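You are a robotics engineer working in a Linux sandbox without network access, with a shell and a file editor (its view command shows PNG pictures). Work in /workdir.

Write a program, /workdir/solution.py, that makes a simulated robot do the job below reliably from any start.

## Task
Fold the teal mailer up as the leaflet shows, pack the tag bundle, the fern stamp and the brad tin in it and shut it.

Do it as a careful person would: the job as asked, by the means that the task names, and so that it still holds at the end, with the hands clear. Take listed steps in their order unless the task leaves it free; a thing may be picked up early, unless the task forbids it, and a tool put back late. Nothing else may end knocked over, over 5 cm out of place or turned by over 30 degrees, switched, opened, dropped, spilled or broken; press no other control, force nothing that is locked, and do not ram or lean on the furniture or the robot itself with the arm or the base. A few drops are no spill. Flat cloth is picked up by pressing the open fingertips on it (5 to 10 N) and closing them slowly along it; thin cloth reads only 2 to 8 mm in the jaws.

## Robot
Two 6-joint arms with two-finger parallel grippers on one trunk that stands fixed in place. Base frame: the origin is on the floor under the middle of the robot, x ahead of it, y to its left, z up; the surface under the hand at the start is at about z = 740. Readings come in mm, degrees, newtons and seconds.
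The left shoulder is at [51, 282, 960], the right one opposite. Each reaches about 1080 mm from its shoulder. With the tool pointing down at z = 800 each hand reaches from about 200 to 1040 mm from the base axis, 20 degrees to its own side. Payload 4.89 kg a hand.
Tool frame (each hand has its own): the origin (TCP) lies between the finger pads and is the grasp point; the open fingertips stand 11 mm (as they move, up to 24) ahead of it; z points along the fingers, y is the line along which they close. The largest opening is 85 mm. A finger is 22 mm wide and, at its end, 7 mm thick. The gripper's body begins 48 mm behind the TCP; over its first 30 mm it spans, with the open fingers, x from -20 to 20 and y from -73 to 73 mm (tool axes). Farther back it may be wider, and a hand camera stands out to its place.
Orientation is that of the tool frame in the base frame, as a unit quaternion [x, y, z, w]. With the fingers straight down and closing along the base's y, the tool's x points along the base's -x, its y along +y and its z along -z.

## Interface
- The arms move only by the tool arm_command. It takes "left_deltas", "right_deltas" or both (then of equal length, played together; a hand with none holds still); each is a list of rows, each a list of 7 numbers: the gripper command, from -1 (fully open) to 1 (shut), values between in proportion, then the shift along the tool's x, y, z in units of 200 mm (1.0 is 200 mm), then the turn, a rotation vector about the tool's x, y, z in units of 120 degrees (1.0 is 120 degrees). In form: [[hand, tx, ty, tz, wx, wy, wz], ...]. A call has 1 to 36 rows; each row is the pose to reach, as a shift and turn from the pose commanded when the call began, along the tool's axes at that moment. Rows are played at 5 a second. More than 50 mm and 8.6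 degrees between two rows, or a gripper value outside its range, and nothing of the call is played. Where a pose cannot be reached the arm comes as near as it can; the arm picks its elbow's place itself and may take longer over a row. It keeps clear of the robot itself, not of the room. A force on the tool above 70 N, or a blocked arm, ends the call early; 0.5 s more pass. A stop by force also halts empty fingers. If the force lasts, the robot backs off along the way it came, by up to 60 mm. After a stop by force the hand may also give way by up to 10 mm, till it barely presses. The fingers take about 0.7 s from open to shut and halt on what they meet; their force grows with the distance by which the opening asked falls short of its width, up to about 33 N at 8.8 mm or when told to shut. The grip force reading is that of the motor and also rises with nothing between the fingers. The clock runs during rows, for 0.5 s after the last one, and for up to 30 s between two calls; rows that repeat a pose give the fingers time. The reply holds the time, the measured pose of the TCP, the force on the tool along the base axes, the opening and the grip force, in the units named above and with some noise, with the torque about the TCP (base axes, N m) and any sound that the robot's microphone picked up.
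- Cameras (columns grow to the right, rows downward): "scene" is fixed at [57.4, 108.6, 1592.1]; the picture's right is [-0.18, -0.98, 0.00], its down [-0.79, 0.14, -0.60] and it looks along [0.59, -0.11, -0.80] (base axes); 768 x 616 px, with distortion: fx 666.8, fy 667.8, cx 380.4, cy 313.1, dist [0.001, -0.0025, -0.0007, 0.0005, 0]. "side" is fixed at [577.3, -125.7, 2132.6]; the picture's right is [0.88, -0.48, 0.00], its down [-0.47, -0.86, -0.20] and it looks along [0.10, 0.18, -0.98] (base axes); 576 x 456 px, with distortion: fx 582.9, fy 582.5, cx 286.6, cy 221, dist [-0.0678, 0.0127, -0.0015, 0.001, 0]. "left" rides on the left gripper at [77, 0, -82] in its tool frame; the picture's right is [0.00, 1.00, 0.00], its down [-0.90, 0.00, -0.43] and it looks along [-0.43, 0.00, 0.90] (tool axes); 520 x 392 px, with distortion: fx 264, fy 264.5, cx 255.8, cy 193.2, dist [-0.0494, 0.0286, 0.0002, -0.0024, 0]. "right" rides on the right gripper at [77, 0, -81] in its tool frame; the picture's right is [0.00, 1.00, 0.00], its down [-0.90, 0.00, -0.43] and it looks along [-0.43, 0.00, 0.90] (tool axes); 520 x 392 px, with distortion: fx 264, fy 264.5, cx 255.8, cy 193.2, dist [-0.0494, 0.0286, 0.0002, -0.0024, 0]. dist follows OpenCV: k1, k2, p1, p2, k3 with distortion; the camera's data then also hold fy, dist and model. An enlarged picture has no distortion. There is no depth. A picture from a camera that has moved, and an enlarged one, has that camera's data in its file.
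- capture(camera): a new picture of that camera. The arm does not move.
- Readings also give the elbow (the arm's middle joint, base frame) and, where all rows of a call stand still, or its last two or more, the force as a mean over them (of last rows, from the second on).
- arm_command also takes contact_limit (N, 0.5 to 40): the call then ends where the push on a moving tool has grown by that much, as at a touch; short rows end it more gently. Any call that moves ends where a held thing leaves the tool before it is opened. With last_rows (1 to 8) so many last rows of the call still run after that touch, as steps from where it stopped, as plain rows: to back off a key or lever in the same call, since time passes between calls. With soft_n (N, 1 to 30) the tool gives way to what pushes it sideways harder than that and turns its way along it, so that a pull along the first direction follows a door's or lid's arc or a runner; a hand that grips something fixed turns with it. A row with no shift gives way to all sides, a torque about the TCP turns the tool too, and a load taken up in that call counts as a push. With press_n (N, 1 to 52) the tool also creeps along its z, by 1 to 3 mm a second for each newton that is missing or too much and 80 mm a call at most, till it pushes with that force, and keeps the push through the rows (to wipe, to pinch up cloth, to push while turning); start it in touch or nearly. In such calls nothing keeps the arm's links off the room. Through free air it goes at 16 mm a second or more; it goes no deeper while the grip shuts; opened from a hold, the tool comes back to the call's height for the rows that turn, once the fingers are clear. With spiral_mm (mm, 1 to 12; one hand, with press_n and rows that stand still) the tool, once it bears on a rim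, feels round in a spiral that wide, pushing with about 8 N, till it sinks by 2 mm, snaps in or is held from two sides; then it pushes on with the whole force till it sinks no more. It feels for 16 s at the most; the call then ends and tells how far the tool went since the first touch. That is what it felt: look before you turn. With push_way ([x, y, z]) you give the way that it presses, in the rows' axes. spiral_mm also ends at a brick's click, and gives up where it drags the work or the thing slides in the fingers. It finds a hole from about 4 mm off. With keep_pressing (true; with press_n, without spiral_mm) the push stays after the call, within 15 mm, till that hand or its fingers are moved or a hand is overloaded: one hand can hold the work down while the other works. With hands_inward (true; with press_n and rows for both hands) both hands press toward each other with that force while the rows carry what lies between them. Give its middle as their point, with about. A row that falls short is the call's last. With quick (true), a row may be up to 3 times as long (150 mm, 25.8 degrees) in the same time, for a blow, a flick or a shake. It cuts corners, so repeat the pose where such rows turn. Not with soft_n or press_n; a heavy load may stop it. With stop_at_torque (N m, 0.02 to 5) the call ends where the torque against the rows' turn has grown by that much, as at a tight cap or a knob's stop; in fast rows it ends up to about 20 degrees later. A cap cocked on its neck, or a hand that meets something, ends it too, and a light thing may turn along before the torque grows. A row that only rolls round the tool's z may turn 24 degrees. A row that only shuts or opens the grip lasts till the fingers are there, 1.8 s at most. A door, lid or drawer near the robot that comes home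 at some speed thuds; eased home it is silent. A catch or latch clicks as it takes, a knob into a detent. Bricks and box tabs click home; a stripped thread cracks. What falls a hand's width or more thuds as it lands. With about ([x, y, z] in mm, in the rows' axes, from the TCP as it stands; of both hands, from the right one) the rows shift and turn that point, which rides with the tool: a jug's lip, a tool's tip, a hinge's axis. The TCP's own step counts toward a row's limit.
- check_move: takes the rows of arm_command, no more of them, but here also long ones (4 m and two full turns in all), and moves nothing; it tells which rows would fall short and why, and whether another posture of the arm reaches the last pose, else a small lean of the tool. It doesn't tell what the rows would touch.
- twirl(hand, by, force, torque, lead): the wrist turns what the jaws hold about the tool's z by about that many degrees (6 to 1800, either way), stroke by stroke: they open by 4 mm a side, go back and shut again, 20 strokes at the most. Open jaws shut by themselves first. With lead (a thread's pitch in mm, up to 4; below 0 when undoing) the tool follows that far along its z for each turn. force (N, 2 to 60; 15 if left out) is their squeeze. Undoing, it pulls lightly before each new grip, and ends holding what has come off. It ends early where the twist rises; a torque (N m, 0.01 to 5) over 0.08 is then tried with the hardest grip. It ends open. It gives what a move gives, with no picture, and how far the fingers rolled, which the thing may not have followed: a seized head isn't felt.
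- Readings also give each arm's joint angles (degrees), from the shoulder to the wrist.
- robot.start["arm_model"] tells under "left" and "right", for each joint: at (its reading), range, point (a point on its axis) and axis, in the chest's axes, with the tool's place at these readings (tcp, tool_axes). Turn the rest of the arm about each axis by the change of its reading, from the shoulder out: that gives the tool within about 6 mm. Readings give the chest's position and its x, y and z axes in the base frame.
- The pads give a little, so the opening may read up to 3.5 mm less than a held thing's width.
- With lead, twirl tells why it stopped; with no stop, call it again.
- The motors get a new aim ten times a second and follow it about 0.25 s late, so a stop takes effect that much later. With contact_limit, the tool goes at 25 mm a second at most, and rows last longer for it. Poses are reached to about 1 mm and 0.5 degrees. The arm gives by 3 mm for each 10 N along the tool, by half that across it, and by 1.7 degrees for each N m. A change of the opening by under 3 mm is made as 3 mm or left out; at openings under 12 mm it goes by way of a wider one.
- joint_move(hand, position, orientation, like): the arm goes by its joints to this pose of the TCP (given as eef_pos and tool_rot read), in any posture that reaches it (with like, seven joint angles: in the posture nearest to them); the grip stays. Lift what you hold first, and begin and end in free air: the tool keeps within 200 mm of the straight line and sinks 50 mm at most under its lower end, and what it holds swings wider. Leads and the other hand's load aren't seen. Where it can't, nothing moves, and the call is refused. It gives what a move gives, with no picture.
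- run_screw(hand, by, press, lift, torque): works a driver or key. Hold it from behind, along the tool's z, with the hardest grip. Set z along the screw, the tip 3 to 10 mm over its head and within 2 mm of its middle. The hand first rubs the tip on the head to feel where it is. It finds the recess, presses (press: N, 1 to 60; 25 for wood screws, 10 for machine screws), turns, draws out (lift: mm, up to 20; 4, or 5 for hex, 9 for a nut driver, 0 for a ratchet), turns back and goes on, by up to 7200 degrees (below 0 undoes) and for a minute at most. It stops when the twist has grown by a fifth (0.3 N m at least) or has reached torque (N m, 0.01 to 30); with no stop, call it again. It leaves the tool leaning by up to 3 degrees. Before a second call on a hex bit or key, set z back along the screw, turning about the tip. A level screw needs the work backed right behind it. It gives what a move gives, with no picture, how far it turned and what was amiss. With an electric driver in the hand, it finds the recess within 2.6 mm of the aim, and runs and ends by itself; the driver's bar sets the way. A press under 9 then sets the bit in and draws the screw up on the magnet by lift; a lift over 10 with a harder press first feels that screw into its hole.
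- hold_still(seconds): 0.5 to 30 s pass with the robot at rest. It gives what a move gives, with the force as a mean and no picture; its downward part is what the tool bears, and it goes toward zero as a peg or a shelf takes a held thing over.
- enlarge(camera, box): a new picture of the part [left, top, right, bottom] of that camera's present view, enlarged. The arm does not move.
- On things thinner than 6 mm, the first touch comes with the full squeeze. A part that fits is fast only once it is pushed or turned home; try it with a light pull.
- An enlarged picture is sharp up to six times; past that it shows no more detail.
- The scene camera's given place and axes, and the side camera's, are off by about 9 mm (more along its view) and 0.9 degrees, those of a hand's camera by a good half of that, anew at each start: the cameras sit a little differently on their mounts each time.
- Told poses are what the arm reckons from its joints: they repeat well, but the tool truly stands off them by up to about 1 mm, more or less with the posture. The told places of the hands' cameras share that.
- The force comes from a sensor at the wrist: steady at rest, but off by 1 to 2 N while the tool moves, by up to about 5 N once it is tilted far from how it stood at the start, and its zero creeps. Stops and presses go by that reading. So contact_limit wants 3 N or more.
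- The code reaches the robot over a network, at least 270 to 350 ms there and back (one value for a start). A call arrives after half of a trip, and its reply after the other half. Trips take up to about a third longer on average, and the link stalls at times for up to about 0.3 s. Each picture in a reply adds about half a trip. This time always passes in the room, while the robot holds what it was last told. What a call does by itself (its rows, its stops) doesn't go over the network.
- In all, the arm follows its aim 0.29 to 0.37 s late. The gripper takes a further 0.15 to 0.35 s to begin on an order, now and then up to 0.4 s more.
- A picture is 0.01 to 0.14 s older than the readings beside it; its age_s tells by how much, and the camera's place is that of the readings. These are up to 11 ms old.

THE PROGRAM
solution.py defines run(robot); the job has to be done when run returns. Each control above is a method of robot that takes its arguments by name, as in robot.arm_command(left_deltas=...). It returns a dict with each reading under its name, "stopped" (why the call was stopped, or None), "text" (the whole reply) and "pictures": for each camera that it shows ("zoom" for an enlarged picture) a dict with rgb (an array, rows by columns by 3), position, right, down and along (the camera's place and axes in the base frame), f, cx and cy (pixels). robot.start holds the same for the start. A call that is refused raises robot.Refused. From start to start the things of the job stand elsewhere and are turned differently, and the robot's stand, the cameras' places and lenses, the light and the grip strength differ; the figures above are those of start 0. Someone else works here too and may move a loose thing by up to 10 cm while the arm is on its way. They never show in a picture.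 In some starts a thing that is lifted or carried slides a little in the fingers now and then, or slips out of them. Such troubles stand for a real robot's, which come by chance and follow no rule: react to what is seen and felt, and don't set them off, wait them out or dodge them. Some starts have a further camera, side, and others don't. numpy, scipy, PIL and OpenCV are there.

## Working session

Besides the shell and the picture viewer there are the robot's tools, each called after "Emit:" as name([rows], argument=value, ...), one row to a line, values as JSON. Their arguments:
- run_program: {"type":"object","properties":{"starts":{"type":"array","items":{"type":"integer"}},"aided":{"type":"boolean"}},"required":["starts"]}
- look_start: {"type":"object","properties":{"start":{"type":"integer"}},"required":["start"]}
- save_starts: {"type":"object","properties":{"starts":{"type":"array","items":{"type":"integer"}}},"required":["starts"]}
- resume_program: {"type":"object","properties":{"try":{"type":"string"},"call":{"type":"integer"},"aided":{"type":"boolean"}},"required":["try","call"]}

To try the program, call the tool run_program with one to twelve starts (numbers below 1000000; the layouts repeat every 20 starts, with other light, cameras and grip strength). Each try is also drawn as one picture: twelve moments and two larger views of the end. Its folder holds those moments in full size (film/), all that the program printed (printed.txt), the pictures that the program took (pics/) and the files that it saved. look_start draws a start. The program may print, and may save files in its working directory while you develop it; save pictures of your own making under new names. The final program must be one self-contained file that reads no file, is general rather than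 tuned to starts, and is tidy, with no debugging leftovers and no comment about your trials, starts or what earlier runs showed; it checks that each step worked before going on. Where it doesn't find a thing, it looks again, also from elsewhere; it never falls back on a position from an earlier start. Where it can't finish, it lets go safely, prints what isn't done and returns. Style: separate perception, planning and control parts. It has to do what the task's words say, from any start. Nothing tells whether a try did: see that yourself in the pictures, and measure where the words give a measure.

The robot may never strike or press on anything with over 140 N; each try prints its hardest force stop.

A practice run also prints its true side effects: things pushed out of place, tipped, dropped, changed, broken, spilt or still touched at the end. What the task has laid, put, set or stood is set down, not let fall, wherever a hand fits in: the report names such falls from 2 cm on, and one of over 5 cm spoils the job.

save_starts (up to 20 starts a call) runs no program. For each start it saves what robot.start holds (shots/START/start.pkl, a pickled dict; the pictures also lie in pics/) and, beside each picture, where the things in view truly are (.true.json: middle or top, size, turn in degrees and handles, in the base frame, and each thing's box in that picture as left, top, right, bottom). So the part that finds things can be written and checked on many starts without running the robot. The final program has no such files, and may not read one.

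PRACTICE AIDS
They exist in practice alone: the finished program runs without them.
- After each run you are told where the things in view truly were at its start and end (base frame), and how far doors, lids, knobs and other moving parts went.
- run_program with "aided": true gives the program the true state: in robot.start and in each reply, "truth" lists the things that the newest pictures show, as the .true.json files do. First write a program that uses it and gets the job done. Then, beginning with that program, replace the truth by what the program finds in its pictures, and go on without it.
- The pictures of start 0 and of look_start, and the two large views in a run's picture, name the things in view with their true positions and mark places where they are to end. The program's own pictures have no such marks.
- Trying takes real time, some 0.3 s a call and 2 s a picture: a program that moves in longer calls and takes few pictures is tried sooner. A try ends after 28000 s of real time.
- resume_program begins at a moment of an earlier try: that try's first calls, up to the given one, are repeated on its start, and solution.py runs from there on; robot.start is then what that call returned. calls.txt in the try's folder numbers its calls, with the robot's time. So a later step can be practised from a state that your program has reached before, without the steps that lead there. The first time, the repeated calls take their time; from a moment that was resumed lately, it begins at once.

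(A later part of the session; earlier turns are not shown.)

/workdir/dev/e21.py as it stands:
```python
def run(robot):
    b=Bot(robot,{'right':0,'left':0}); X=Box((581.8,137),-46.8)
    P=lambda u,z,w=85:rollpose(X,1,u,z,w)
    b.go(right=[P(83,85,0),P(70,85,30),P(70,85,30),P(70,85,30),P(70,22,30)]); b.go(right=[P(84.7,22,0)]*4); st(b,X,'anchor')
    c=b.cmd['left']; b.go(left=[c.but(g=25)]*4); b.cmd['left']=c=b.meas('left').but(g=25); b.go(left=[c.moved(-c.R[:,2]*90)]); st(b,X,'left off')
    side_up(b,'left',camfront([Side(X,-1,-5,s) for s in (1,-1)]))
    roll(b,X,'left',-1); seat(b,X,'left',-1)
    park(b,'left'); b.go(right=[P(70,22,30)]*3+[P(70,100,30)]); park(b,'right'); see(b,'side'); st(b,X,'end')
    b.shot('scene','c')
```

```bash
cd /workdir; cat dev/parts/p2_perception.py; cat dev/wrap.py dev/build.py dev/load.py
```

```text
# ======================================================================================
# Perception
# ======================================================================================

class View:
    """An undistorted picture, what is teal in it, and where the robot may hide something."""

    def __init__(self, camera, picture, robot_balls, mounts):
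        self.camera = camera
        self.focal = np.array([picture["f"], picture.get("fy", picture["f"])], float)
        self.middle = np.array([picture["cx"], picture["cy"]], float)
        lens = np.array([[self.focal[0], 0, self.middle[0]], [0, self.focal[1], self.middle[1]], [0, 0, 1]])
        self.height, self.width = picture["rgb"].shape[:2]
        maps = cv2.initUndistortRectifyMap(lens, np.array(picture.get("dist", np.zeros(5)), float), None, lens,
                                           (self.width, self.height), cv2.CV_32FC1)
        self.rgb = cv2.remap(np.ascontiguousarray(picture["rgb"]), *maps, cv2.INTER_LINEAR,
                             borderMode=cv2.BORDER_REPLICATE).astype(np.float32)
        self.told_position = np.array(picture["position"], float)
        self.told_axes = np.array([picture["right"], picture["down"], picture["along"]], float)
        self.mount(mounts.get(camera, np.zeros(6)))
        red, green, blue = cv2.split(cv2.GaussianBlur(self.rgb, (0, 0), 0.8))
        self.greenness = green - red
        self.teal = (green > 1.3 * red + 4) & (blue < 1.15 * green) & (blue > 0.65 * green)
        self.hidden = self.cover(robot_balls) & ~self.teal

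    def mount(self, error):
        """Correct the camera's told place by a turn and a shift in its own frame."""
        self.axes = Rotation.from_rotvec(np.radians(error[:3])).as_matrix() @ self.told_axes
        self.position = self.told_position + error[3:] @ self.told_axes

    def project(self, points):
        seen = (points - self.position) @ self.axes.T
        return seen[..., :2] / np.maximum(seen[..., 2:], 5.0) * self.focal + self.middle

    def back_project(self, pixels, z):
        """The points at height z that pixels show."""
        flat = (np.asarray(pixels, float) - self.middle) / self.focal
        rays = np.concatenate([flat, np.ones_like(flat[..., :1])], -1) @ self.axes
        return self.position + rays * (z - self.position[2]) / np.minimum(rays[..., 2:], -1e-3)

    def shows(self, pixels, border=0):
        return ((pixels >= border) & (pixels <= np.array([self.width, self.height]) - 1 - border)).all(-1)

    def sample(self, image, pixels, order=0):
        return ndimage.map_coordinates(image, [pixels[..., 1], pixels[..., 0]], order=order, mode="nearest")

    def fill(self, polygons):
        mask = np.zeros((self.height, self.width), np.uint8)
        for polygon in polygons:
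            corners = np.clip(self.project(polygon), -2e4, 2e4) * 16
            cv2.fillConvexPoly(mask, cv2.convexHull(corners.astype(np.int32)), 1, shift=4)
        return mask > 0

    def cover(self, balls):
        """The part of the picture that balls cover, with a margin."""
        ring = np.array([heading(a)[:2] for a in range(0, 360, 30)])
        discs = []
        for *centre, radius in balls:
            sight = centre - self.position
            if sight @ self.axes[2] > 0.5 * radius and np.linalg.norm(sight) > 1.5 * radius:
                right = unit(np.cross(self.axes[1], sight))
                discs.append(centre + (1.15 * radius + 2) * ring @ np.array([right, np.cross(unit(sight), right)]))
        return self.fill(discs)

    def read(self, image, points, outside=0.0):
        """The values of an image of this view where it shows a 2-D array of points."""
        pixels = self.project(points).astype(np.float32)
        return cv2.remap(image.astype(np.float32, copy=False), pixels[..., 0], pixels[..., 1], cv2.INTER_LINEAR,
                         borderValue=outside)

    def vote(self, mask):
        """+1 where a mask holds, -1 where it does not, 0 where the robot may be in the way."""
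        return np.where(self.hidden, 0, np.where(mask, 1, -1)).astype(np.float32)


def level_grid(x, y, half_size, step):
    """Points on the table's plane in a square about (x, y)."""
    ticks = np.arange(-half_size, half_size + step / 2, step)
    return np.array([(x + dx, y + dy, TABLE_Z) for dx in ticks for dy in ticks])


def search(score, place, half_size, half_turn, steps):
    """The best place within a window and its score, on ever finer grids of (mm, degrees).

    score(origins, axes) rates a set of places that are turned alike.
    """
    for step, turn_step in steps:
        origins = level_grid(place.x, place.y, half_size, step)
        yaws = place.yaw + np.arange(-half_turn, half_turn + turn_step / 2, turn_step)
        scores = np.array([score(origins, turn(UP, yaw)) for yaw in yaws])
        row, column = np.unravel_index(scores.argmax(), scores.shape)
        place = place.at(Place(*origins[column, :2], wrap(yaws[row])))
        half_size, half_turn = 1.5 * step, min(half_turn, turn_step)
    return place, scores.max()


def template_score(evidence):
    """A score for `search` from (view, image, points of the template, their weights)."""
    def score(origins, axes):
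        return sum(view.read(image, origins[:, None] + points @ axes.T) @ weights
                   for view, image, points, weights in evidence)
    return score


# ---- the mailer ----------------------------------------------------------------------

def edge_samples(outline, spacing=6.0):
    """Points along an outline, and its direction there."""
    points, directions = [], []
    for a, b in zip(outline, np.roll(outline, -1, axis=0)):
        count = int(np.linalg.norm(b - a) / spacing)
        points += [a + (b - a) * (k + 0.5) / count for k in range(count)]
        directions += [unit(b - a)] * count
    return np.array(points), np.array(directions)


def area_samples(outline, spacing=22.0):
    low, high = outline.min(0), outline.max(0)
    counts = np.round((high - low)[:2] / spacing).astype(int)
    points = [low + (high - low) * ((i + 0.5) / counts[0], (j + 0.5) / counts[1], 0)
              for i in range(counts[0]) for j in range(counts[1])]
    points = np.reshape(points, (-1, 3))
    return points[outside_by(points[:, :2], outline[:, :2]) < 0]


EDGE_SAMPLES = {name: edge_samples(outline) for name, outline in OUTLINES.items()}
AREA_SAMPLES = {name: area_samples(outline) for name, outline in OUTLINES.items()}


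def near_faces(view, mailer):
    """For each panel the offset from its mid-plane to the face that the camera sees."""
    return {name: UP * CARD / 2 * np.sign(frame.local(view.position)[2]) for name, frame in mailer.panels.items()}


def silhouette(view, mailer):
    faces = near_faces(view, mailer)
    return view.fill(frame.point(OUTLINES[name] + faces[name]) for name, frame in mailer.panels.items())


def overlap(views, mailer):
    """How well the model's silhouette agrees with the teal around it: 1 if wholly, 0 if not at all."""
    both = either = 0
    for view in views:
        model = silhouette(view, mailer)
        around = cv2.dilate(model.view(np.uint8), np.ones((15, 15), np.uint8)) > 0
        both += (model & view.teal).sum()
        either += ((model | view.teal) & around & ~view.hidden).sum()
    return both / max(either, 1)


def search_mailer(views, mailer, half_size, half_turn):
    """The place within a window at which most of the model falls on teal."""
    shape = mailer.local(np.vstack([frame.point(AREA_SAMPLES[name]) for name, frame in mailer.panels.items()]))
    shape = shape[::max(1, len(shape) // 120)]
    score = template_score([(view, view.vote(view.teal), shape, np.ones(len(shape))) for view in views])
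    return search(score, mailer, half_size, half_turn, [(16, 6), (4, 1.5)])[0]


def search_angles(views, mailer, expected):
    """The mailer with some hinges at the angles that bring most teal, and least else, into its silhouette.

    Where the pictures do not tell, a hinge is taken to be at its expected angle.
    """
    votes = [view.vote(view.teal) for view in views]

    def score(model):
        surprise = sum(abs(model.angle(name) - angle) for name, angle in expected.items())
        return sum(vote[silhouette(view, model)].sum() for view, vote in zip(views, votes)) - 3 * surprise

    models = [mailer.folded(expected), mailer]
    for name in expected:
        angles = expected[name] + np.arange(-100, 30, 5)
        models = [max((model.folded({name: angle}) for angle in angles[angles > -5]), key=score) for model in models]
    return max(models, key=score)


def match_edges(view, mailer, reach):
    """Pair points on the model's silhouette with the nearest teal boundary within `reach` pixels."""
    faces = near_faces(view, mailer)
    mask = silhouette(view, mailer)
    offsets = np.arange(-reach - 3.0, reach + 3.1, 0.5)
    matches = []
    for name, frame in mailer.panels.items():
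        local, directions = EDGE_SAMPLES[name]
        local = local + faces[name]
        pixels = view.project(frame.point(local))
        tangents = view.project(frame.point(local + directions)) - pixels
        normals = tangents[:, ::-1] * (1, -1) / np.maximum(np.linalg.norm(tangents, axis=1), 1e-6)[:, None]
        ahead, behind = (np.array([view.sample(mask, pixels + s * k * normals) for k in (2, 3, 5)]) for s in SIDES[::-1])
        normals = np.where(ahead[0, :, None], -normals, normals)
        on_rim = (ahead[:2].all(0) & ~behind.any(0)) | (behind[:2].all(0) & ~ahead.any(0))
        lines = pixels[:, None] + offsets[:, None] * normals[:, None]
        profile = view.sample(view.greenness, lines, order=1)
        teal = view.sample(view.teal, lines)
        drop = (profile[:, :-12] - profile[:, 12:]) * (teal[:, :-12] & ~teal[:, 12:])
        slope = (profile[:, 4:-8] - profile[:, 8:-4]) * (drop > 10) * np.exp(-(offsets[6:-6] / (2 * reach)) ** 2)
        window = slope.argmax(1)[:, None] + np.arange(13)
        step = np.take_along_axis(profile, window, 1)
        share = np.clip((step - step[:, -1:]) / np.maximum(step[:, :1] - step[:, -1:], 1), 0, 1)
        found = offsets[window[:, 0]] + 0.5 * (share.sum(1) - 0.5)
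        unseen = np.take_along_axis(view.sample(view.hidden, lines), window, 1).any(1)
        good = on_rim & (slope.max(1) > 3) & ~unseen & view.shows(pixels + found[:, None] * normals, 4)
        if good.any():
            matches.append((name, local[good], normals[good], dot(pixels, normals)[good] + found[good]))
    return matches


def fit_mailer(views, mailer, hinges=(), mounts=None, cameras=(), reaches=(10, 5, 3)):
    """Fit the model's silhouette to the pictures.

    The mailer's place is free, and so are the given hinges and the mounts of the given cameras.
    Returns the mailer and the count of edge points that agree with it.
    """
    mount_spread = np.array([0.6, 0.6, 0.6, 6.0, 6.0, 6.0])
    first = 3 + len(hinges)
    values = np.concatenate([[mailer.x, mailer.y, mailer.yaw], [mailer.angle(name) for name in hinges],
                             *(mounts.get(camera, np.zeros(6)) for camera in cameras)])
    prior = np.concatenate([values[:first], np.zeros(6 * len(cameras))])
    spread = np.concatenate([[20.0, 20.0, 10.0], np.full(len(hinges), 5.0), np.tile(mount_spread, len(cameras))])

    def model(values):
        for camera, error in zip(cameras, values[first:].reshape(-1, 6)):
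            mounts[camera] = error.copy()
        for view in views:
            if view.camera in cameras:
                view.mount(mounts[view.camera])
        return Mailer(*values[:3], {**mailer.angles, **dict(zip(hinges, values[3:first]))})

    def misfit(values, matches):
        frames = model(values).panels
        parts = [dot(view.project(frames[name].point(local)), normals) - found
                 for view, found_here in zip(views, matches) for name, local, normals, found in found_here]
        return np.concatenate(parts + [(values - prior) / spread])

    for reach in reaches:
        mailer = model(values)
        matches = [match_edges(view, mailer, reach) for view in views]
        values = least_squares(misfit, values, args=(matches,), loss="cauchy", f_scale=reach / 4,
                               x_scale=spread, max_nfev=10).x
    agreeing = (np.abs(misfit(values, matches)[:-len(values)]) < 1.0).sum()
    return model(values), agreeing


# ---- the room and the items ----------------------------------------------------------

def find_table(views, near, half_size, half_turn):
    """The table's top, which is bluer than the floor, the wall and the bench around it."""
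    rim, directions = edge_samples(np.column_stack([TABLE_OUTLINE, np.zeros(4)]), 45)
    blues = [np.where(view.hidden | view.teal, np.nan, np.log(view.rgb[..., 2] + 10)) for view in views]

    def contrast(gap):
        def score(origins, axes):
            inner, outer = (origins[:, None] + (rim + s * gap * np.cross(UP, directions)) @ axes.T for s in (1, -1))
            steps = [view.read(blue, inner, np.nan) - view.read(blue, outer, np.nan) for view, blue in zip(views, blues)]
            return np.nansum(np.clip(steps, -0.1, 0.4), axis=(0, 2))
        return score

    table = search(contrast(14), near, half_size, half_turn, [(16, 2)])[0]
    table = search(contrast(4), table, 24, 2, [(4, 0.5)])[0]
    return table if table.local(np.zeros(3))[1] < 0 else table.place(0, 0, 180)


def find_leaflet(views, table):
    """The middle of the leaflet's foot, from its three rows of three green drawings on bare paper."""
    drawn = [(a + da, b + db) for a in (-135, 0, 135) for b in (54, 138, 222) for da in (-18, 18) for db in (-12, 12)]
    bare = [(a, b) for a in (-198, -70, 70, 198) for b in (30, 75, 120, 160, 250)]
    bare += [(a, b) for a in (-160, -110, -25, 25, 110, 160) for b in (4, 285)]
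    points = np.array([(a, b * cos(LEAFLET_SLOPE), b * sin(LEAFLET_SLOPE)) for a, b in drawn + bare])
    weights = np.array([1.0] * len(drawn) + [-1.0] * len(bare))
    score = template_score([(view, view.vote(view.greenness > 0), points, weights) for view in views])
    return search(score, table, 350, 40, [(12, 4), (3, 1)])[0]


def colour_masks(view, table):
    """Where a view shows the colours of the items' tops, with the table's colour taken as white."""
    ground = level_grid(table.x, table.y, 500, 10)
    pixels = view.project(ground[outside_by(table.local(ground)[:, :2], TABLE_OUTLINE) < -10])
    pixels = pixels[view.shows(pixels) & ~view.sample(view.hidden | view.teal, pixels)].astype(int)
    if len(pixels) < 20:
        return dict.fromkeys(("buff", "pink", "purple"), np.zeros(view.teal.shape, np.float32))
    colours = view.rgb[pixels[:, 1], pixels[:, 0]]
    white = np.median(colours[colours[:, 2] >= np.median(colours[:, 2])], axis=0)
    red, green, blue = cv2.split(cv2.GaussianBlur(view.rgb / white.astype(np.float32), (0, 0), 0.7))
    masks = {"buff": (blue < 0.87 * green) & (red > 0.95 * green) & (red < 1.33 * green) & (green > 0.5),
             "pink": (red > 1.33 * green) & (blue > 0.85 * green) & (blue < 1.25 * green) & (green > 0.33),
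             "purple": (blue > 1.22 * green) & (red > 1.1 * green) & (green > 0.2)}
    return {colour: mask.astype(np.float32) for colour, mask in masks.items()}


def item_template(item, spacing, height):
    """For each patch its colour, points on and around it, and weights that sum to 1 over all patches."""
    patches = []
    for colour, outline in item.patches:
        low, high = np.min(outline, axis=0) - 6, np.max(outline, axis=0) + 6
        counts = np.round((high - low) / spacing).astype(int)
        points = low + (np.indices(counts).reshape(2, -1).T + 0.5) / counts * (high - low)
        patches.append((colour, np.column_stack([points, np.full(len(points), height + item.size[2])]),
                        np.clip(-outside_by(points, outline) * 2 / spacing, -1, 1)))
    total = sum(weights[weights > 0].sum() for _, _, weights in patches)
    return [(colour, points, weights / total) for colour, points, weights in patches]


def find_item(views, scene, name, near, half_size, height=0.0):
    """An item's place within a window, or None. `height` is that of what it lies on."""
    item = ITEMS[name]
    masks = [colour_masks(view, scene.table) for view in views]

    def score(spacing):
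        template = item_template(item, spacing, height)
        match = template_score([(view, mask[colour], points, weights)
                                for view, mask in zip(views, masks) for colour, points, weights in template])

        def allowed_match(origins, axes):
            allowed = scene.on_table(origins) > -10
            for other_name, place in scene.without(name).items.items():
                allowed &= outside_by(place.local(origins)[:, :2], ITEMS[other_name].outline) > 8
            scores = np.full(len(origins), -1.0)
            if allowed.any():
                scores[allowed] = match(origins[allowed], axes)
            return scores
        return allowed_match

    half_turn = 0 if item.round else 180
    place = search(score(7), near, half_size, half_turn, [(6, 15)])[0]
    place, likeness = search(score(2.5), place, 6, half_turn / 15, [(2, 4), (0.5, 1)])
    return place if likeness > 0.45 else None



# ---------------- development wrapper ----------------
import pickle,time as _time,traceback
LOG=open('log.txt','w'); np.set_printoptions(precision=1,suppress=True,linewidth=200)
def log(*a): print(*a,file=LOG); LOG.flush()
def print(*a,_p=print,**k):
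    _p(*a,**k)
    if 'file' not in k: _p(*a,file=LOG); LOG.flush()
class Proxy:
    def __init__(s,r): s.r=r; s.start=r.start; s.Refused=r.Refused; s.n=RESUME[0] if RESUME else 0; s.T={}; s.t=0; s.see(r.start)
    def see(s,r):
        t=r.get('truth',[]); t=t['things'] if isinstance(t,dict) else t
        s.T.update({x['name']:x for x in t}); s.t=r.get('time_s',s.t)
    def __getattr__(s,k):
        def f(**kw):
            r=getattr(s.r,k)(**kw); s.n+=1; s.see(r)
            if r.get('stopped'): log(f'   #{s.n} STOP',r['stopped'][:110])
            for l in r['text'].split('\n'):
                if 'heard' in l or 'short' in l or 'reach' in l: log(f'   #{s.n}',l[:160])
            if k=='capture' and SAVE: pickle.dump({x:y for x,y in r.items()},open(f'c{s.n:04d}.pkl','wb'))
            return r
        return f
NAMES={'front wall':'front','back wall':'back','lid':'lid','tuck flap':'tuck'}
for _s,_n in ((-1,'left'),(1,'right')): NAMES.update({_n+' front ear':('front ear',_s),_n+' back ear':('back ear',_s),_n+' lid wing':('wing',_s),_n+' outer wall':('outer',_s),_n+' wall top':('top',_s),_n+' inner wall':('inner',_s)})
def short(n): return n[0].upper() if isinstance(n,str) else ''.join(w[0] for w in n[0].split())+'LR'[n[1]>0]
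def true_mailer(T):
    A=[];B=[]
    for k,p in {'teal mailer':(0,0),'teal mailer front wall':(0,-51.5),'teal mailer back wall':(0,51.5),'teal mailer left outer wall':(-88.2,0),'teal mailer right outer wall':(88.2,0)}.items():
        if k in T: A.append(p); B.append(T[k].get('pivot',T[k]['centre'])[:2])
    if not A: return None
    ax=[np.degrees(np.arctan2(T[k]['axis'][1],T[k]['axis'][0]))+d for k,d in (('teal mailer back wall',0),('teal mailer front wall',180),('teal mailer left outer wall',-90),('teal mailer right outer wall',90)) if k in T]
    if 'teal mailer' in T: ax.append(T['teal mailer']['yaw'])
    yaw=ax[0]+np.mean([wrap(a-ax[0]) for a in ax]); c=(np.array(B)-np.array(A)@turn(UP,yaw)[:2,:2].T).mean(0)
    return Mailer(c[0],c[1],yaw,{v:T['teal mailer '+k]['now'] for k,v in NAMES.items() if 'teal mailer '+k in T})
class DevJob(Job):
    def __init__(s,robot): s.p=robot; Job.__init__(s,robot)
    def report(s,tag,full=True):
        m=s.mailer; M=true_mailer(s.p.T); e=''
        if M: e=f'err {M.local(m.origin)[:2]} {wrap(m.yaw-M.yaw):.1f} '
        if full: e+=' '.join(f'{short(n)}={m.angle(n):.0f}'+(f'/{M.angle(n):.0f}' if M and n in M.angles else '') for n in PANELS if abs(m.angle(n))>2 or (M and abs(M.angle(n))>2))
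        log(f'{tag} #{s.p.n} t={s.p.t:.0f}',e)
    def locate(s,views,hinges=()):
        b=s.mailer; Job.locate(s,views,hinges); s.ov=overlap(views,s.mailer)
    def aimed(s,grip,hinges=()):
        try: return Job.aimed(s,grip,hinges)
        finally: s.report(f'   aim moved={s.mailer.distance(grip.mailer):.1f} ov={s.ov:.2f}',bool(hinges))
    def state(s):
        pl=lambda p:(round(float(p.x),2),round(float(p.y),2),round(float(p.yaw),2))
        open('states.txt','a').write(repr((s.p.n,pl(s.scene.table),pl(s.scene.leaflet),pl(s.mailer),{k:round(float(v),1) for k,v in s.mailer.angles.items()},{k:pl(v) for k,v in s.scene.items.items()},sorted(s.scene.packed),{k:[round(float(x),3) for x in v] for k,v in s.eyes.mounts.items()}))+'\n')
    def survey(s):
        if RESUME:
            _,t,l,m,a,i,p,mo=RESUME; s.scene=Scene(Place(*t),Place(*l),Mailer(*m,a),{k:Place(*v) for k,v in i.items()},frozenset(p)); s.eyes.mounts.update({k:np.array(v) for k,v in mo.items()})
            for h in HANDS:
                if s.arms.aim[h].opening>82: s.arms.aim[h]=s.arms.aim[h].opened(OPEN)
            return
        Job.survey(s); s.report('survey'); s.state()
        log('   mounts',{k:v for k,v in s.eyes.mounts.items()})
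    def inspect(s,expected):
        Job.inspect(s,expected); s.report(f'  inspect ov={s.ov:.2f}'); s.state()
        M=true_mailer(s.p.T)
        if M and s.scene.packed and not expected: log('   packed',[(M.local(s.p.T[k]['centre']),round(wrap(s.p.T[k]['yaw']-M.yaw)),s.p.T[k]['tilt']) for k in ITEMS if k in s.scene.packed and k in s.p.T])
    def do(s,plan):
        if UNTIL and UNTIL in str(plan.step): raise Lost('until')
        log(f'{plan.step or "slide to "+str(np.array([*s.scene.table.local(plan.work.places[-1].origin)[:2],wrap(plan.work.places[-1].yaw-s.scene.table.yaw)]))} [{plan.hand} slack {plan.slack:.0f}] #{s.p.n} real={_time.time()-T0:.0f}')
        Job.do(s,plan)
_run=run; _Job=Job
def run(robot):
    global T0
    T0=_time.time(); job=DevJob(Proxy(robot))
    try:
        job.survey(); job.work(); print('DONE')
    except Exception as e:
        print('ENDED',repr(e)[:200]); log(traceback.format_exc()[-900:] if not isinstance(e,Lost) else '')
#!/usr/bin/env python3
"""build.py [final] [run=NNN call=N] [save] [until=text]"""
import sys,glob
a=dict((x.split('=',1)+[True])[:2] for x in sys.argv[1:])
s=''.join(open(f).read().rstrip('\n')+'\n\n\n' for f in sorted(glob.glob('/workdir/dev/parts/p*.py'))).rstrip('\n')+'\n'
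if 'final' not in a:
    R=None
    if 'run' in a:
        d=glob.glob(f"/workdir/runs/{a['run']}_*")[0]
        R=[l.strip() for l in open(d+'/states.txt') if l.startswith(f"({a['call']},")][-1]
    s+=f"\nRESUME={R}\nSAVE={'save' in a}\nUNTIL={a.get('until')!r}\n"+open('/workdir/dev/wrap.py').read()
    if 'extra' in a: s+=open('/workdir/dev/'+a['extra']).read()
compile(s,'solution.py','exec'); open('/workdir/solution.py','w').write(s)
import glob,pickle,json,time,sys,os
for f in sorted(glob.glob('/workdir/dev/parts/p*.py')): exec(compile(open(f).read(),f,'exec'))
np.set_printoptions(precision=2,suppress=True,linewidth=200)
def start(n): return pickle.load(open(f'/workdir/shots/{n}/start.pkl','rb'))
def truth(n):
    T={}
    for c in ('left','right','side','scene'):
        f=f'/workdir/shots/{n}/pics/000_{c}.true.json'
        if os.path.exists(f): T.update({x['name']:x for x in json.load(open(f))['things']})
    return T
def balls_of(r):
    return np.vstack([body_balls(h,np.delete(np.array([r[h+'_joint angles']],float),2,1),[min(85,r[h+'_opening'])])[0] for h in HANDS])
def truemailer(T):
    A=[];B=[]
    ref={'teal mailer':(0,0),'teal mailer front wall':(0,-51.5),'teal mailer back wall':(0,51.5),'teal mailer left outer wall':(-88.2,0),'teal mailer right outer wall':(88.2,0)}
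    flat=all(abs(t.get('now',0))<1 for t in T.values())
    if flat: ref.update({'teal mailer lid':(0,118.5),'teal mailer tuck flap':(0,218.3),'teal mailer left inner wall':(-162.1,0),'teal mailer right inner wall':(162.1,0),'teal mailer left wall top':(-155.2,0),'teal mailer right wall top':(155.2,0)})
    for k,p in ref.items():
        if k in T: A.append(p); B.append(T[k].get('pivot',T[k]['centre'])[:2])
    A=np.array(A,float);B=np.array(B,float)
    ax=[np.degrees(np.arctan2(T[k]['axis'][1],T[k]['axis'][0]))+d for k,d in (('teal mailer back wall',0),('teal mailer front wall',180),('teal mailer left outer wall',-90),('teal mailer right outer wall',90)) if k in T]
    if 'teal mailer' in T: ax.append(T['teal mailer']['yaw'])
    yaw=ax[0]+np.mean([wrap(a-ax[0]) for a in ax])
    if len(A)>3:
        a=A-A.mean(0);b=B-B.mean(0); y2=np.degrees(np.arctan2((a[:,0]*b[:,1]-a[:,1]*b[:,0]).sum(),(a*b).sum())); yaw+=wrap(y2-yaw)*(0.9 if flat else 0.6)
    c=(B-A@turn(UP,yaw)[:2,:2].T).mean(0)
    N={'front wall':'front','back wall':'back','lid':'lid','tuck flap':'tuck'}
    for s,n in ((-1,'left'),(1,'right')): N.update({n+' front ear':('front ear',s),n+' back ear':('back ear',s),n+' lid wing':('wing',s),n+' outer wall':('outer',s),n+' wall top':('top',s),n+' inner wall':('inner',s)})
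    return Mailer(c[0],c[1],yaw,{v:T['teal mailer '+k]['now'] for k,v in N.items() if 'teal mailer '+k in T})
def overlay(view,mailer,scale=2,matches=None):
    im=cv2.resize(np.clip(view.rgb*np.where(view.hidden,.6,1)[...,None]+view.hidden[...,None]*np.array([50,0,0]),0,255).astype(np.uint8),None,fx=scale,fy=scale,interpolation=cv2.INTER_CUBIC)
    fr=mailer.panels; fc=near_faces(view,mailer)
    for n,F in fr.items():
        p=(np.clip(view.project(F.point(OUTLINES[n]+fc[n])),-1e4,1e4)+.5)*scale-.5
        cv2.polylines(im,[(p*16).astype(np.int32)],True,(255,255,0),1,cv2.LINE_AA,4)
    for n,l,nr,f in matches or []:
        p=view.project(fr[n].point(l)); p=p+(f-dot(p,nr))[:,None]*nr
        for q in (p+.5)*scale-.5: cv2.circle(im,(int(q[0]*16),int(q[1]*16)),20,(255,0,0),-1,cv2.LINE_AA,4)
    return im
def show(ims,name='o',cols=2):
    h=max(i.shape[0] for i in ims); w=max(i.shape[1] for i in ims)
    ims=[cv2.copyMakeBorder(i,0,h-i.shape[0],0,w-i.shape[1],cv2.BORDER_CONSTANT) for i in ims]
    while len(ims)%cols: ims.append(ims[0]*0)
    cv2.imwrite(f'/workdir/tmp/{name}.png',np.vstack([np.hstack(ims[i:i+cols]) for i in range(0,len(ims),cols)])[...,::-1])

def topview(view,place,half,step,z=0):
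    t=np.arange(-half,half+step/2,step); x,y=np.meshgrid(t,t[::-1])
    return np.ascontiguousarray(np.clip(view.read(view.rgb,place.point(np.stack([x,y,x*0+z],-1))),0,255).astype(np.uint8))
```

View /workdir/runs/043_start13/film.png

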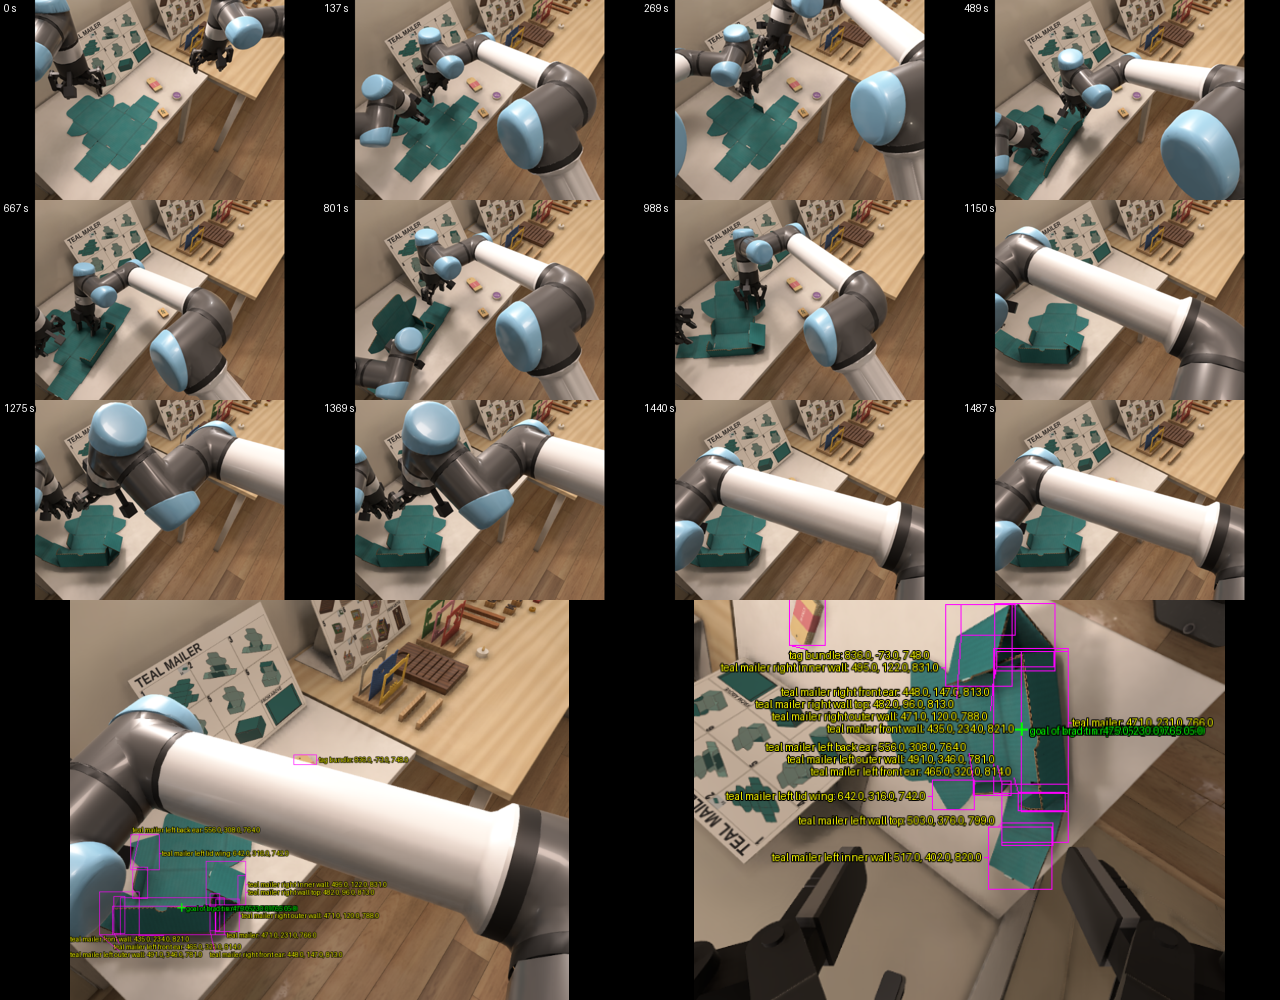

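```bash
cd /workdir; ls runs/043_start13 | grep -v '^c0' ; ls runs/043_start13 | grep '^c0' | tr '\n' ' '; sed -n 258,322p runs/043_start13/calls.txt | cut -c1-220
```

```text
calls.txt
film
film.png
log.txt
pics
printed.txt
solution.py
states.txt
c0003.pkl c0004.pkl c0005.pkl c0006.pkl c0009.pkl c0010.pkl c0015.pkl c0016.pkl c0021.pkl c0022.pkl c0025.pkl c0026.pkl c0027.pkl c0028.pkl c0031.pkl c0032.pkl c0033.pkl c0034.pkl c0055.pkl c0056.pkl c0057.pkl c0058.pkl c0062.pkl c0063.pkl c0064.pkl c0065.pkl c0069.pkl c0070.pkl c0071.pkl c0072.pkl c0076.pkl c0077.pkl c0078.pkl c0079.pkl c0083.pkl c0084.pkl c0085.pkl c0086.pkl c0096.pkl c0097.pkl c0098.pkl c0099.pkl c0103.pkl c0104.pkl c0105.pkl c0106.pkl c0109.pkl c0110.pkl c0111.pkl c0112.pkl c0134.pkl c0135.pkl c0136.pkl c0137.pkl c0140.pkl c0141.pkl c0142.pkl c0143.pkl c0146.pkl c0147.pkl c0148.pkl c0149.pkl c0162.pkl c0163.pkl c0164.pkl c0165.pkl c0170.pkl c0171.pkl c0172.pkl c0173.pkl c0176.pkl c0177.pkl c0178.pkl c0179.pkl c0193.pkl c0194.pkl c0195.pkl c0196.pkl c0200.pkl c0201.pkl c0202.pkl c0203.pkl c0206.pkl c0207.pkl c0208.pkl c0209.pkl c0230.pkl c0231.pkl c0232.pkl c0233.pkl c0237.pkl c0238.pkl c0239.pkl c0240.pkl c0243.pkl c0244.pkl c0245.pkl c0246.pkl c0266.pkl c0267.pkl c0268.pkl c0269.pkl c0284.pkl c0285.pkl c0286.pkl c0287.pkl c0315.pkl c0316.pkl c0317.pkl c0318.pkl c0321.pkl c0322.pkl c0323.pkl c0324.pkl c0334.pkl c0335.pkl c0336.pkl c0337.pkl c0341.pkl c0342.pkl c0343.pkl c0344.pkl c0347.pkl c0348.pkl c0349.pkl c0350.pkl c0358.pkl c0359.pkl c0360.pkl c0361.pkl c0376.pkl c0377.pkl c0378.pkl c0379.pkl c0386.pkl c0387.pkl c0388.pkl c0389.pkl c0395.pkl c0396.pkl c0397.pkl c0398.pkl c0404.pkl c0405.pkl c0406.pkl c0407.pkl c0411.pkl c0412.pkl c0413.pkl c0414.pkl c0417.pkl c0418.pkl c0419.pkl c0420.pkl c0427.pkl c0428.pkl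 c0429.pkl c0430.pkl c0436.pkl c0437.pkl c0438.pkl c0439.pkl c0443.pkl c0444.pkl c0445.pkl c0446.pkl c0453.pkl c0454.pkl c0455.pkl c0456.pkl c0460.pkl c0461.pkl c0462.pkl c0463.pkl c0470.pkl c0471.pkl c0472.pkl c0473.pkl c0477.pkl c0478.pkl c0479.pkl c0480.pkl c0487.pkl c0488.pkl c0489.pkl c0490.pkl c0494.pkl c0495.pkl c0496.pkl c0497.pkl c0504.pkl c0505.pkl c0506.pkl c0507.pkl c0511.pkl c0512.pkl c0513.pkl c0514.pkl c0521.pkl c0522.pkl c0523.pkl c0524.pkl 258 780.1 s arm_command
259 781.6 s arm_command
260 784.0 s arm_command
261 787.6 s arm_command
262 789.8 s arm_command
263 791.4 s arm_command
264 793.0 s arm_command
265 799.4 s arm_command
266 799.7 s capture
267 800.2 s capture
268 800.7 s capture
269 801.3 s capture
270 803.5 s arm_command
271 805.1 s arm_command
272 807.7 s arm_command
273 809.3 s arm_command
274 810.9 s arm_command
275 812.4 s arm_command
276 814.0 s arm_command
277 815.5 s arm_command
278 817.1 s arm_command
279 818.2 s arm_command
280 819.8 s arm_command
281 824.8 s arm_command
282 827.5 s arm_command
283 830.1 s arm_command
284 830.4 s capture
285 830.9 s capture
286 831.5 s capture
287 832.0 s capture
288 833.5 s arm_command
289 836.2 s arm_command
290 838.4 s arm_command
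291 840.8 s arm_command
292 842.7 s arm_command
293 844.5 s arm_command
294 846.0 s arm_command
295 847.6 s arm_command
296 849.4 s arm_command
297 851.0 s arm_command
298 852.6 s arm_command
299 854.2 s arm_command
300 855.5 s arm_command
301 857.3 s arm_command
302 858.9 s arm_command
303 860.2 s arm_command
304 861.9 s arm_command
305 863.2 s arm_command
306 864.6 s arm_command
307 866.0 s arm_command
308 872.6 s arm_command
309 874.5 s arm_command
310 876.5 s arm_command
311 885.7 s arm_command
312 889.9 s arm_command
313 899.1 s arm_command
314 902.3 s arm_command
315 902.6 s capture
316 903.1 s capture
317 903.6 s capture
318 904.2 s capture
319 917.4 s arm_command
320 922.4 s arm_command
321 922.7 s capture
322 923.2 s capture
```

```bash
cd /workdir; cat dev/steps2.py | head -150; wc dev/steps*.py dev/e21.py dev/e16.py
```

```text
def anchor(b,X,h,su,v=-20):
    P=lambda u,z,w:rollpose(X,su,u,z,w,0,v)
    travel(b,h,P(70,90,30),X,260); b.go(**{h:[P(70,22,30)]}); b.go(**{h:[P(84.7,22,0)]*4}); st(b,X,'anchor')
def unanchor(b,X,h,su,v=-20):
    P=lambda u,z,w:rollpose(X,su,u,z,w,0,v)
    b.go(**{h:[P(70,22,30)]*4}); b.go(**{h:[P(70,100,30),P(170,110,30)]})
def wingpose(X,su,w,g,a=50,r=40):
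    t=np.radians(w); e=np.array([su*np.cos(t),-np.sin(t),0]); z=np.array([0,0,-1.])
    return X.tip(np.array([su*77,51.5,68.5+a])+r*e,z,np.cross(z,e),g,(0,0,tipz(g)))
def sqpose(X,su,sg,u,y,back,a=52,al=45):
    g=max(0,y+back); z=lean(al,0 if su>0 else 180)
    return X.tip([su*u,51.5+(back-y)/2,68.5+a],z,[0,sg,0],g,(0,0,tipz(g)))
def wing(b,X,h,su):
    P=lambda w,g,**k:wingpose(X,su,w,g,**k)
    pick(b,h,[[P(w,6) for w in (0,50,100)]])
    travel(b,h,P(0,35,a=100,r=55),X,260); see(b,h); b.go(**{h:[P(0,35,r=50),P(0,35)]}); b.go(**{h:[P(0,6)]*4}); st(b,X,'fork')
    for w0,w1 in ((0,50),(50,90),(90,105)):
        b.go(**{h:[P(w,6) for w in np.linspace(w0,w1,7)]}); st(b,X,f' w{w1}')
    b.go(**{h:[P(w,6) for w in np.linspace(105,54,8)]}); b.go(**{h:[P(54,30)]*3+[P(54,30,r=80,a=70)]}); st(b,X,' free')
    i=pick(b,h,[[sqpose(X,su,s,u,34,5) for u in (160,50)] for s in (1,-1)]); Q=lambda u,y,k:sqpose(X,su,(1,-1)[i],u,y,k)
    log('cam',X.B.T@Q(0,0,0).R[:,0])
    b.go(**{h:transit(h,b.cmd[h],Q(175,34,8))}); see(b,h)
    for u,y,k in ((120,34,6),(85,34,5),(62,34,4),(56,22,3),(52,12,2),(50,0,0)):
        b.go(**{h:[Q(u,y,k)]*(2 if y else 4)},mm=8); st(b,X,f' sq{u},{y} o={b.last[h+"_opening"]}')
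    b.go(**{h:[Q(52,34,6)]*4+[Q(120,34,6)]},mm=15); b.go(**{h:[Q(170,34,6)]}); st(b,X,' free')
  160   697  9351 dev/steps0.py
   85   278  4395 dev/steps1.py
   25    94  1667 dev/steps2.py
   54   181  3275 dev/steps3.py
    9    28   638 dev/e21.py
   22    70  1312 dev/e16.py
  355  1348 20638 total
```

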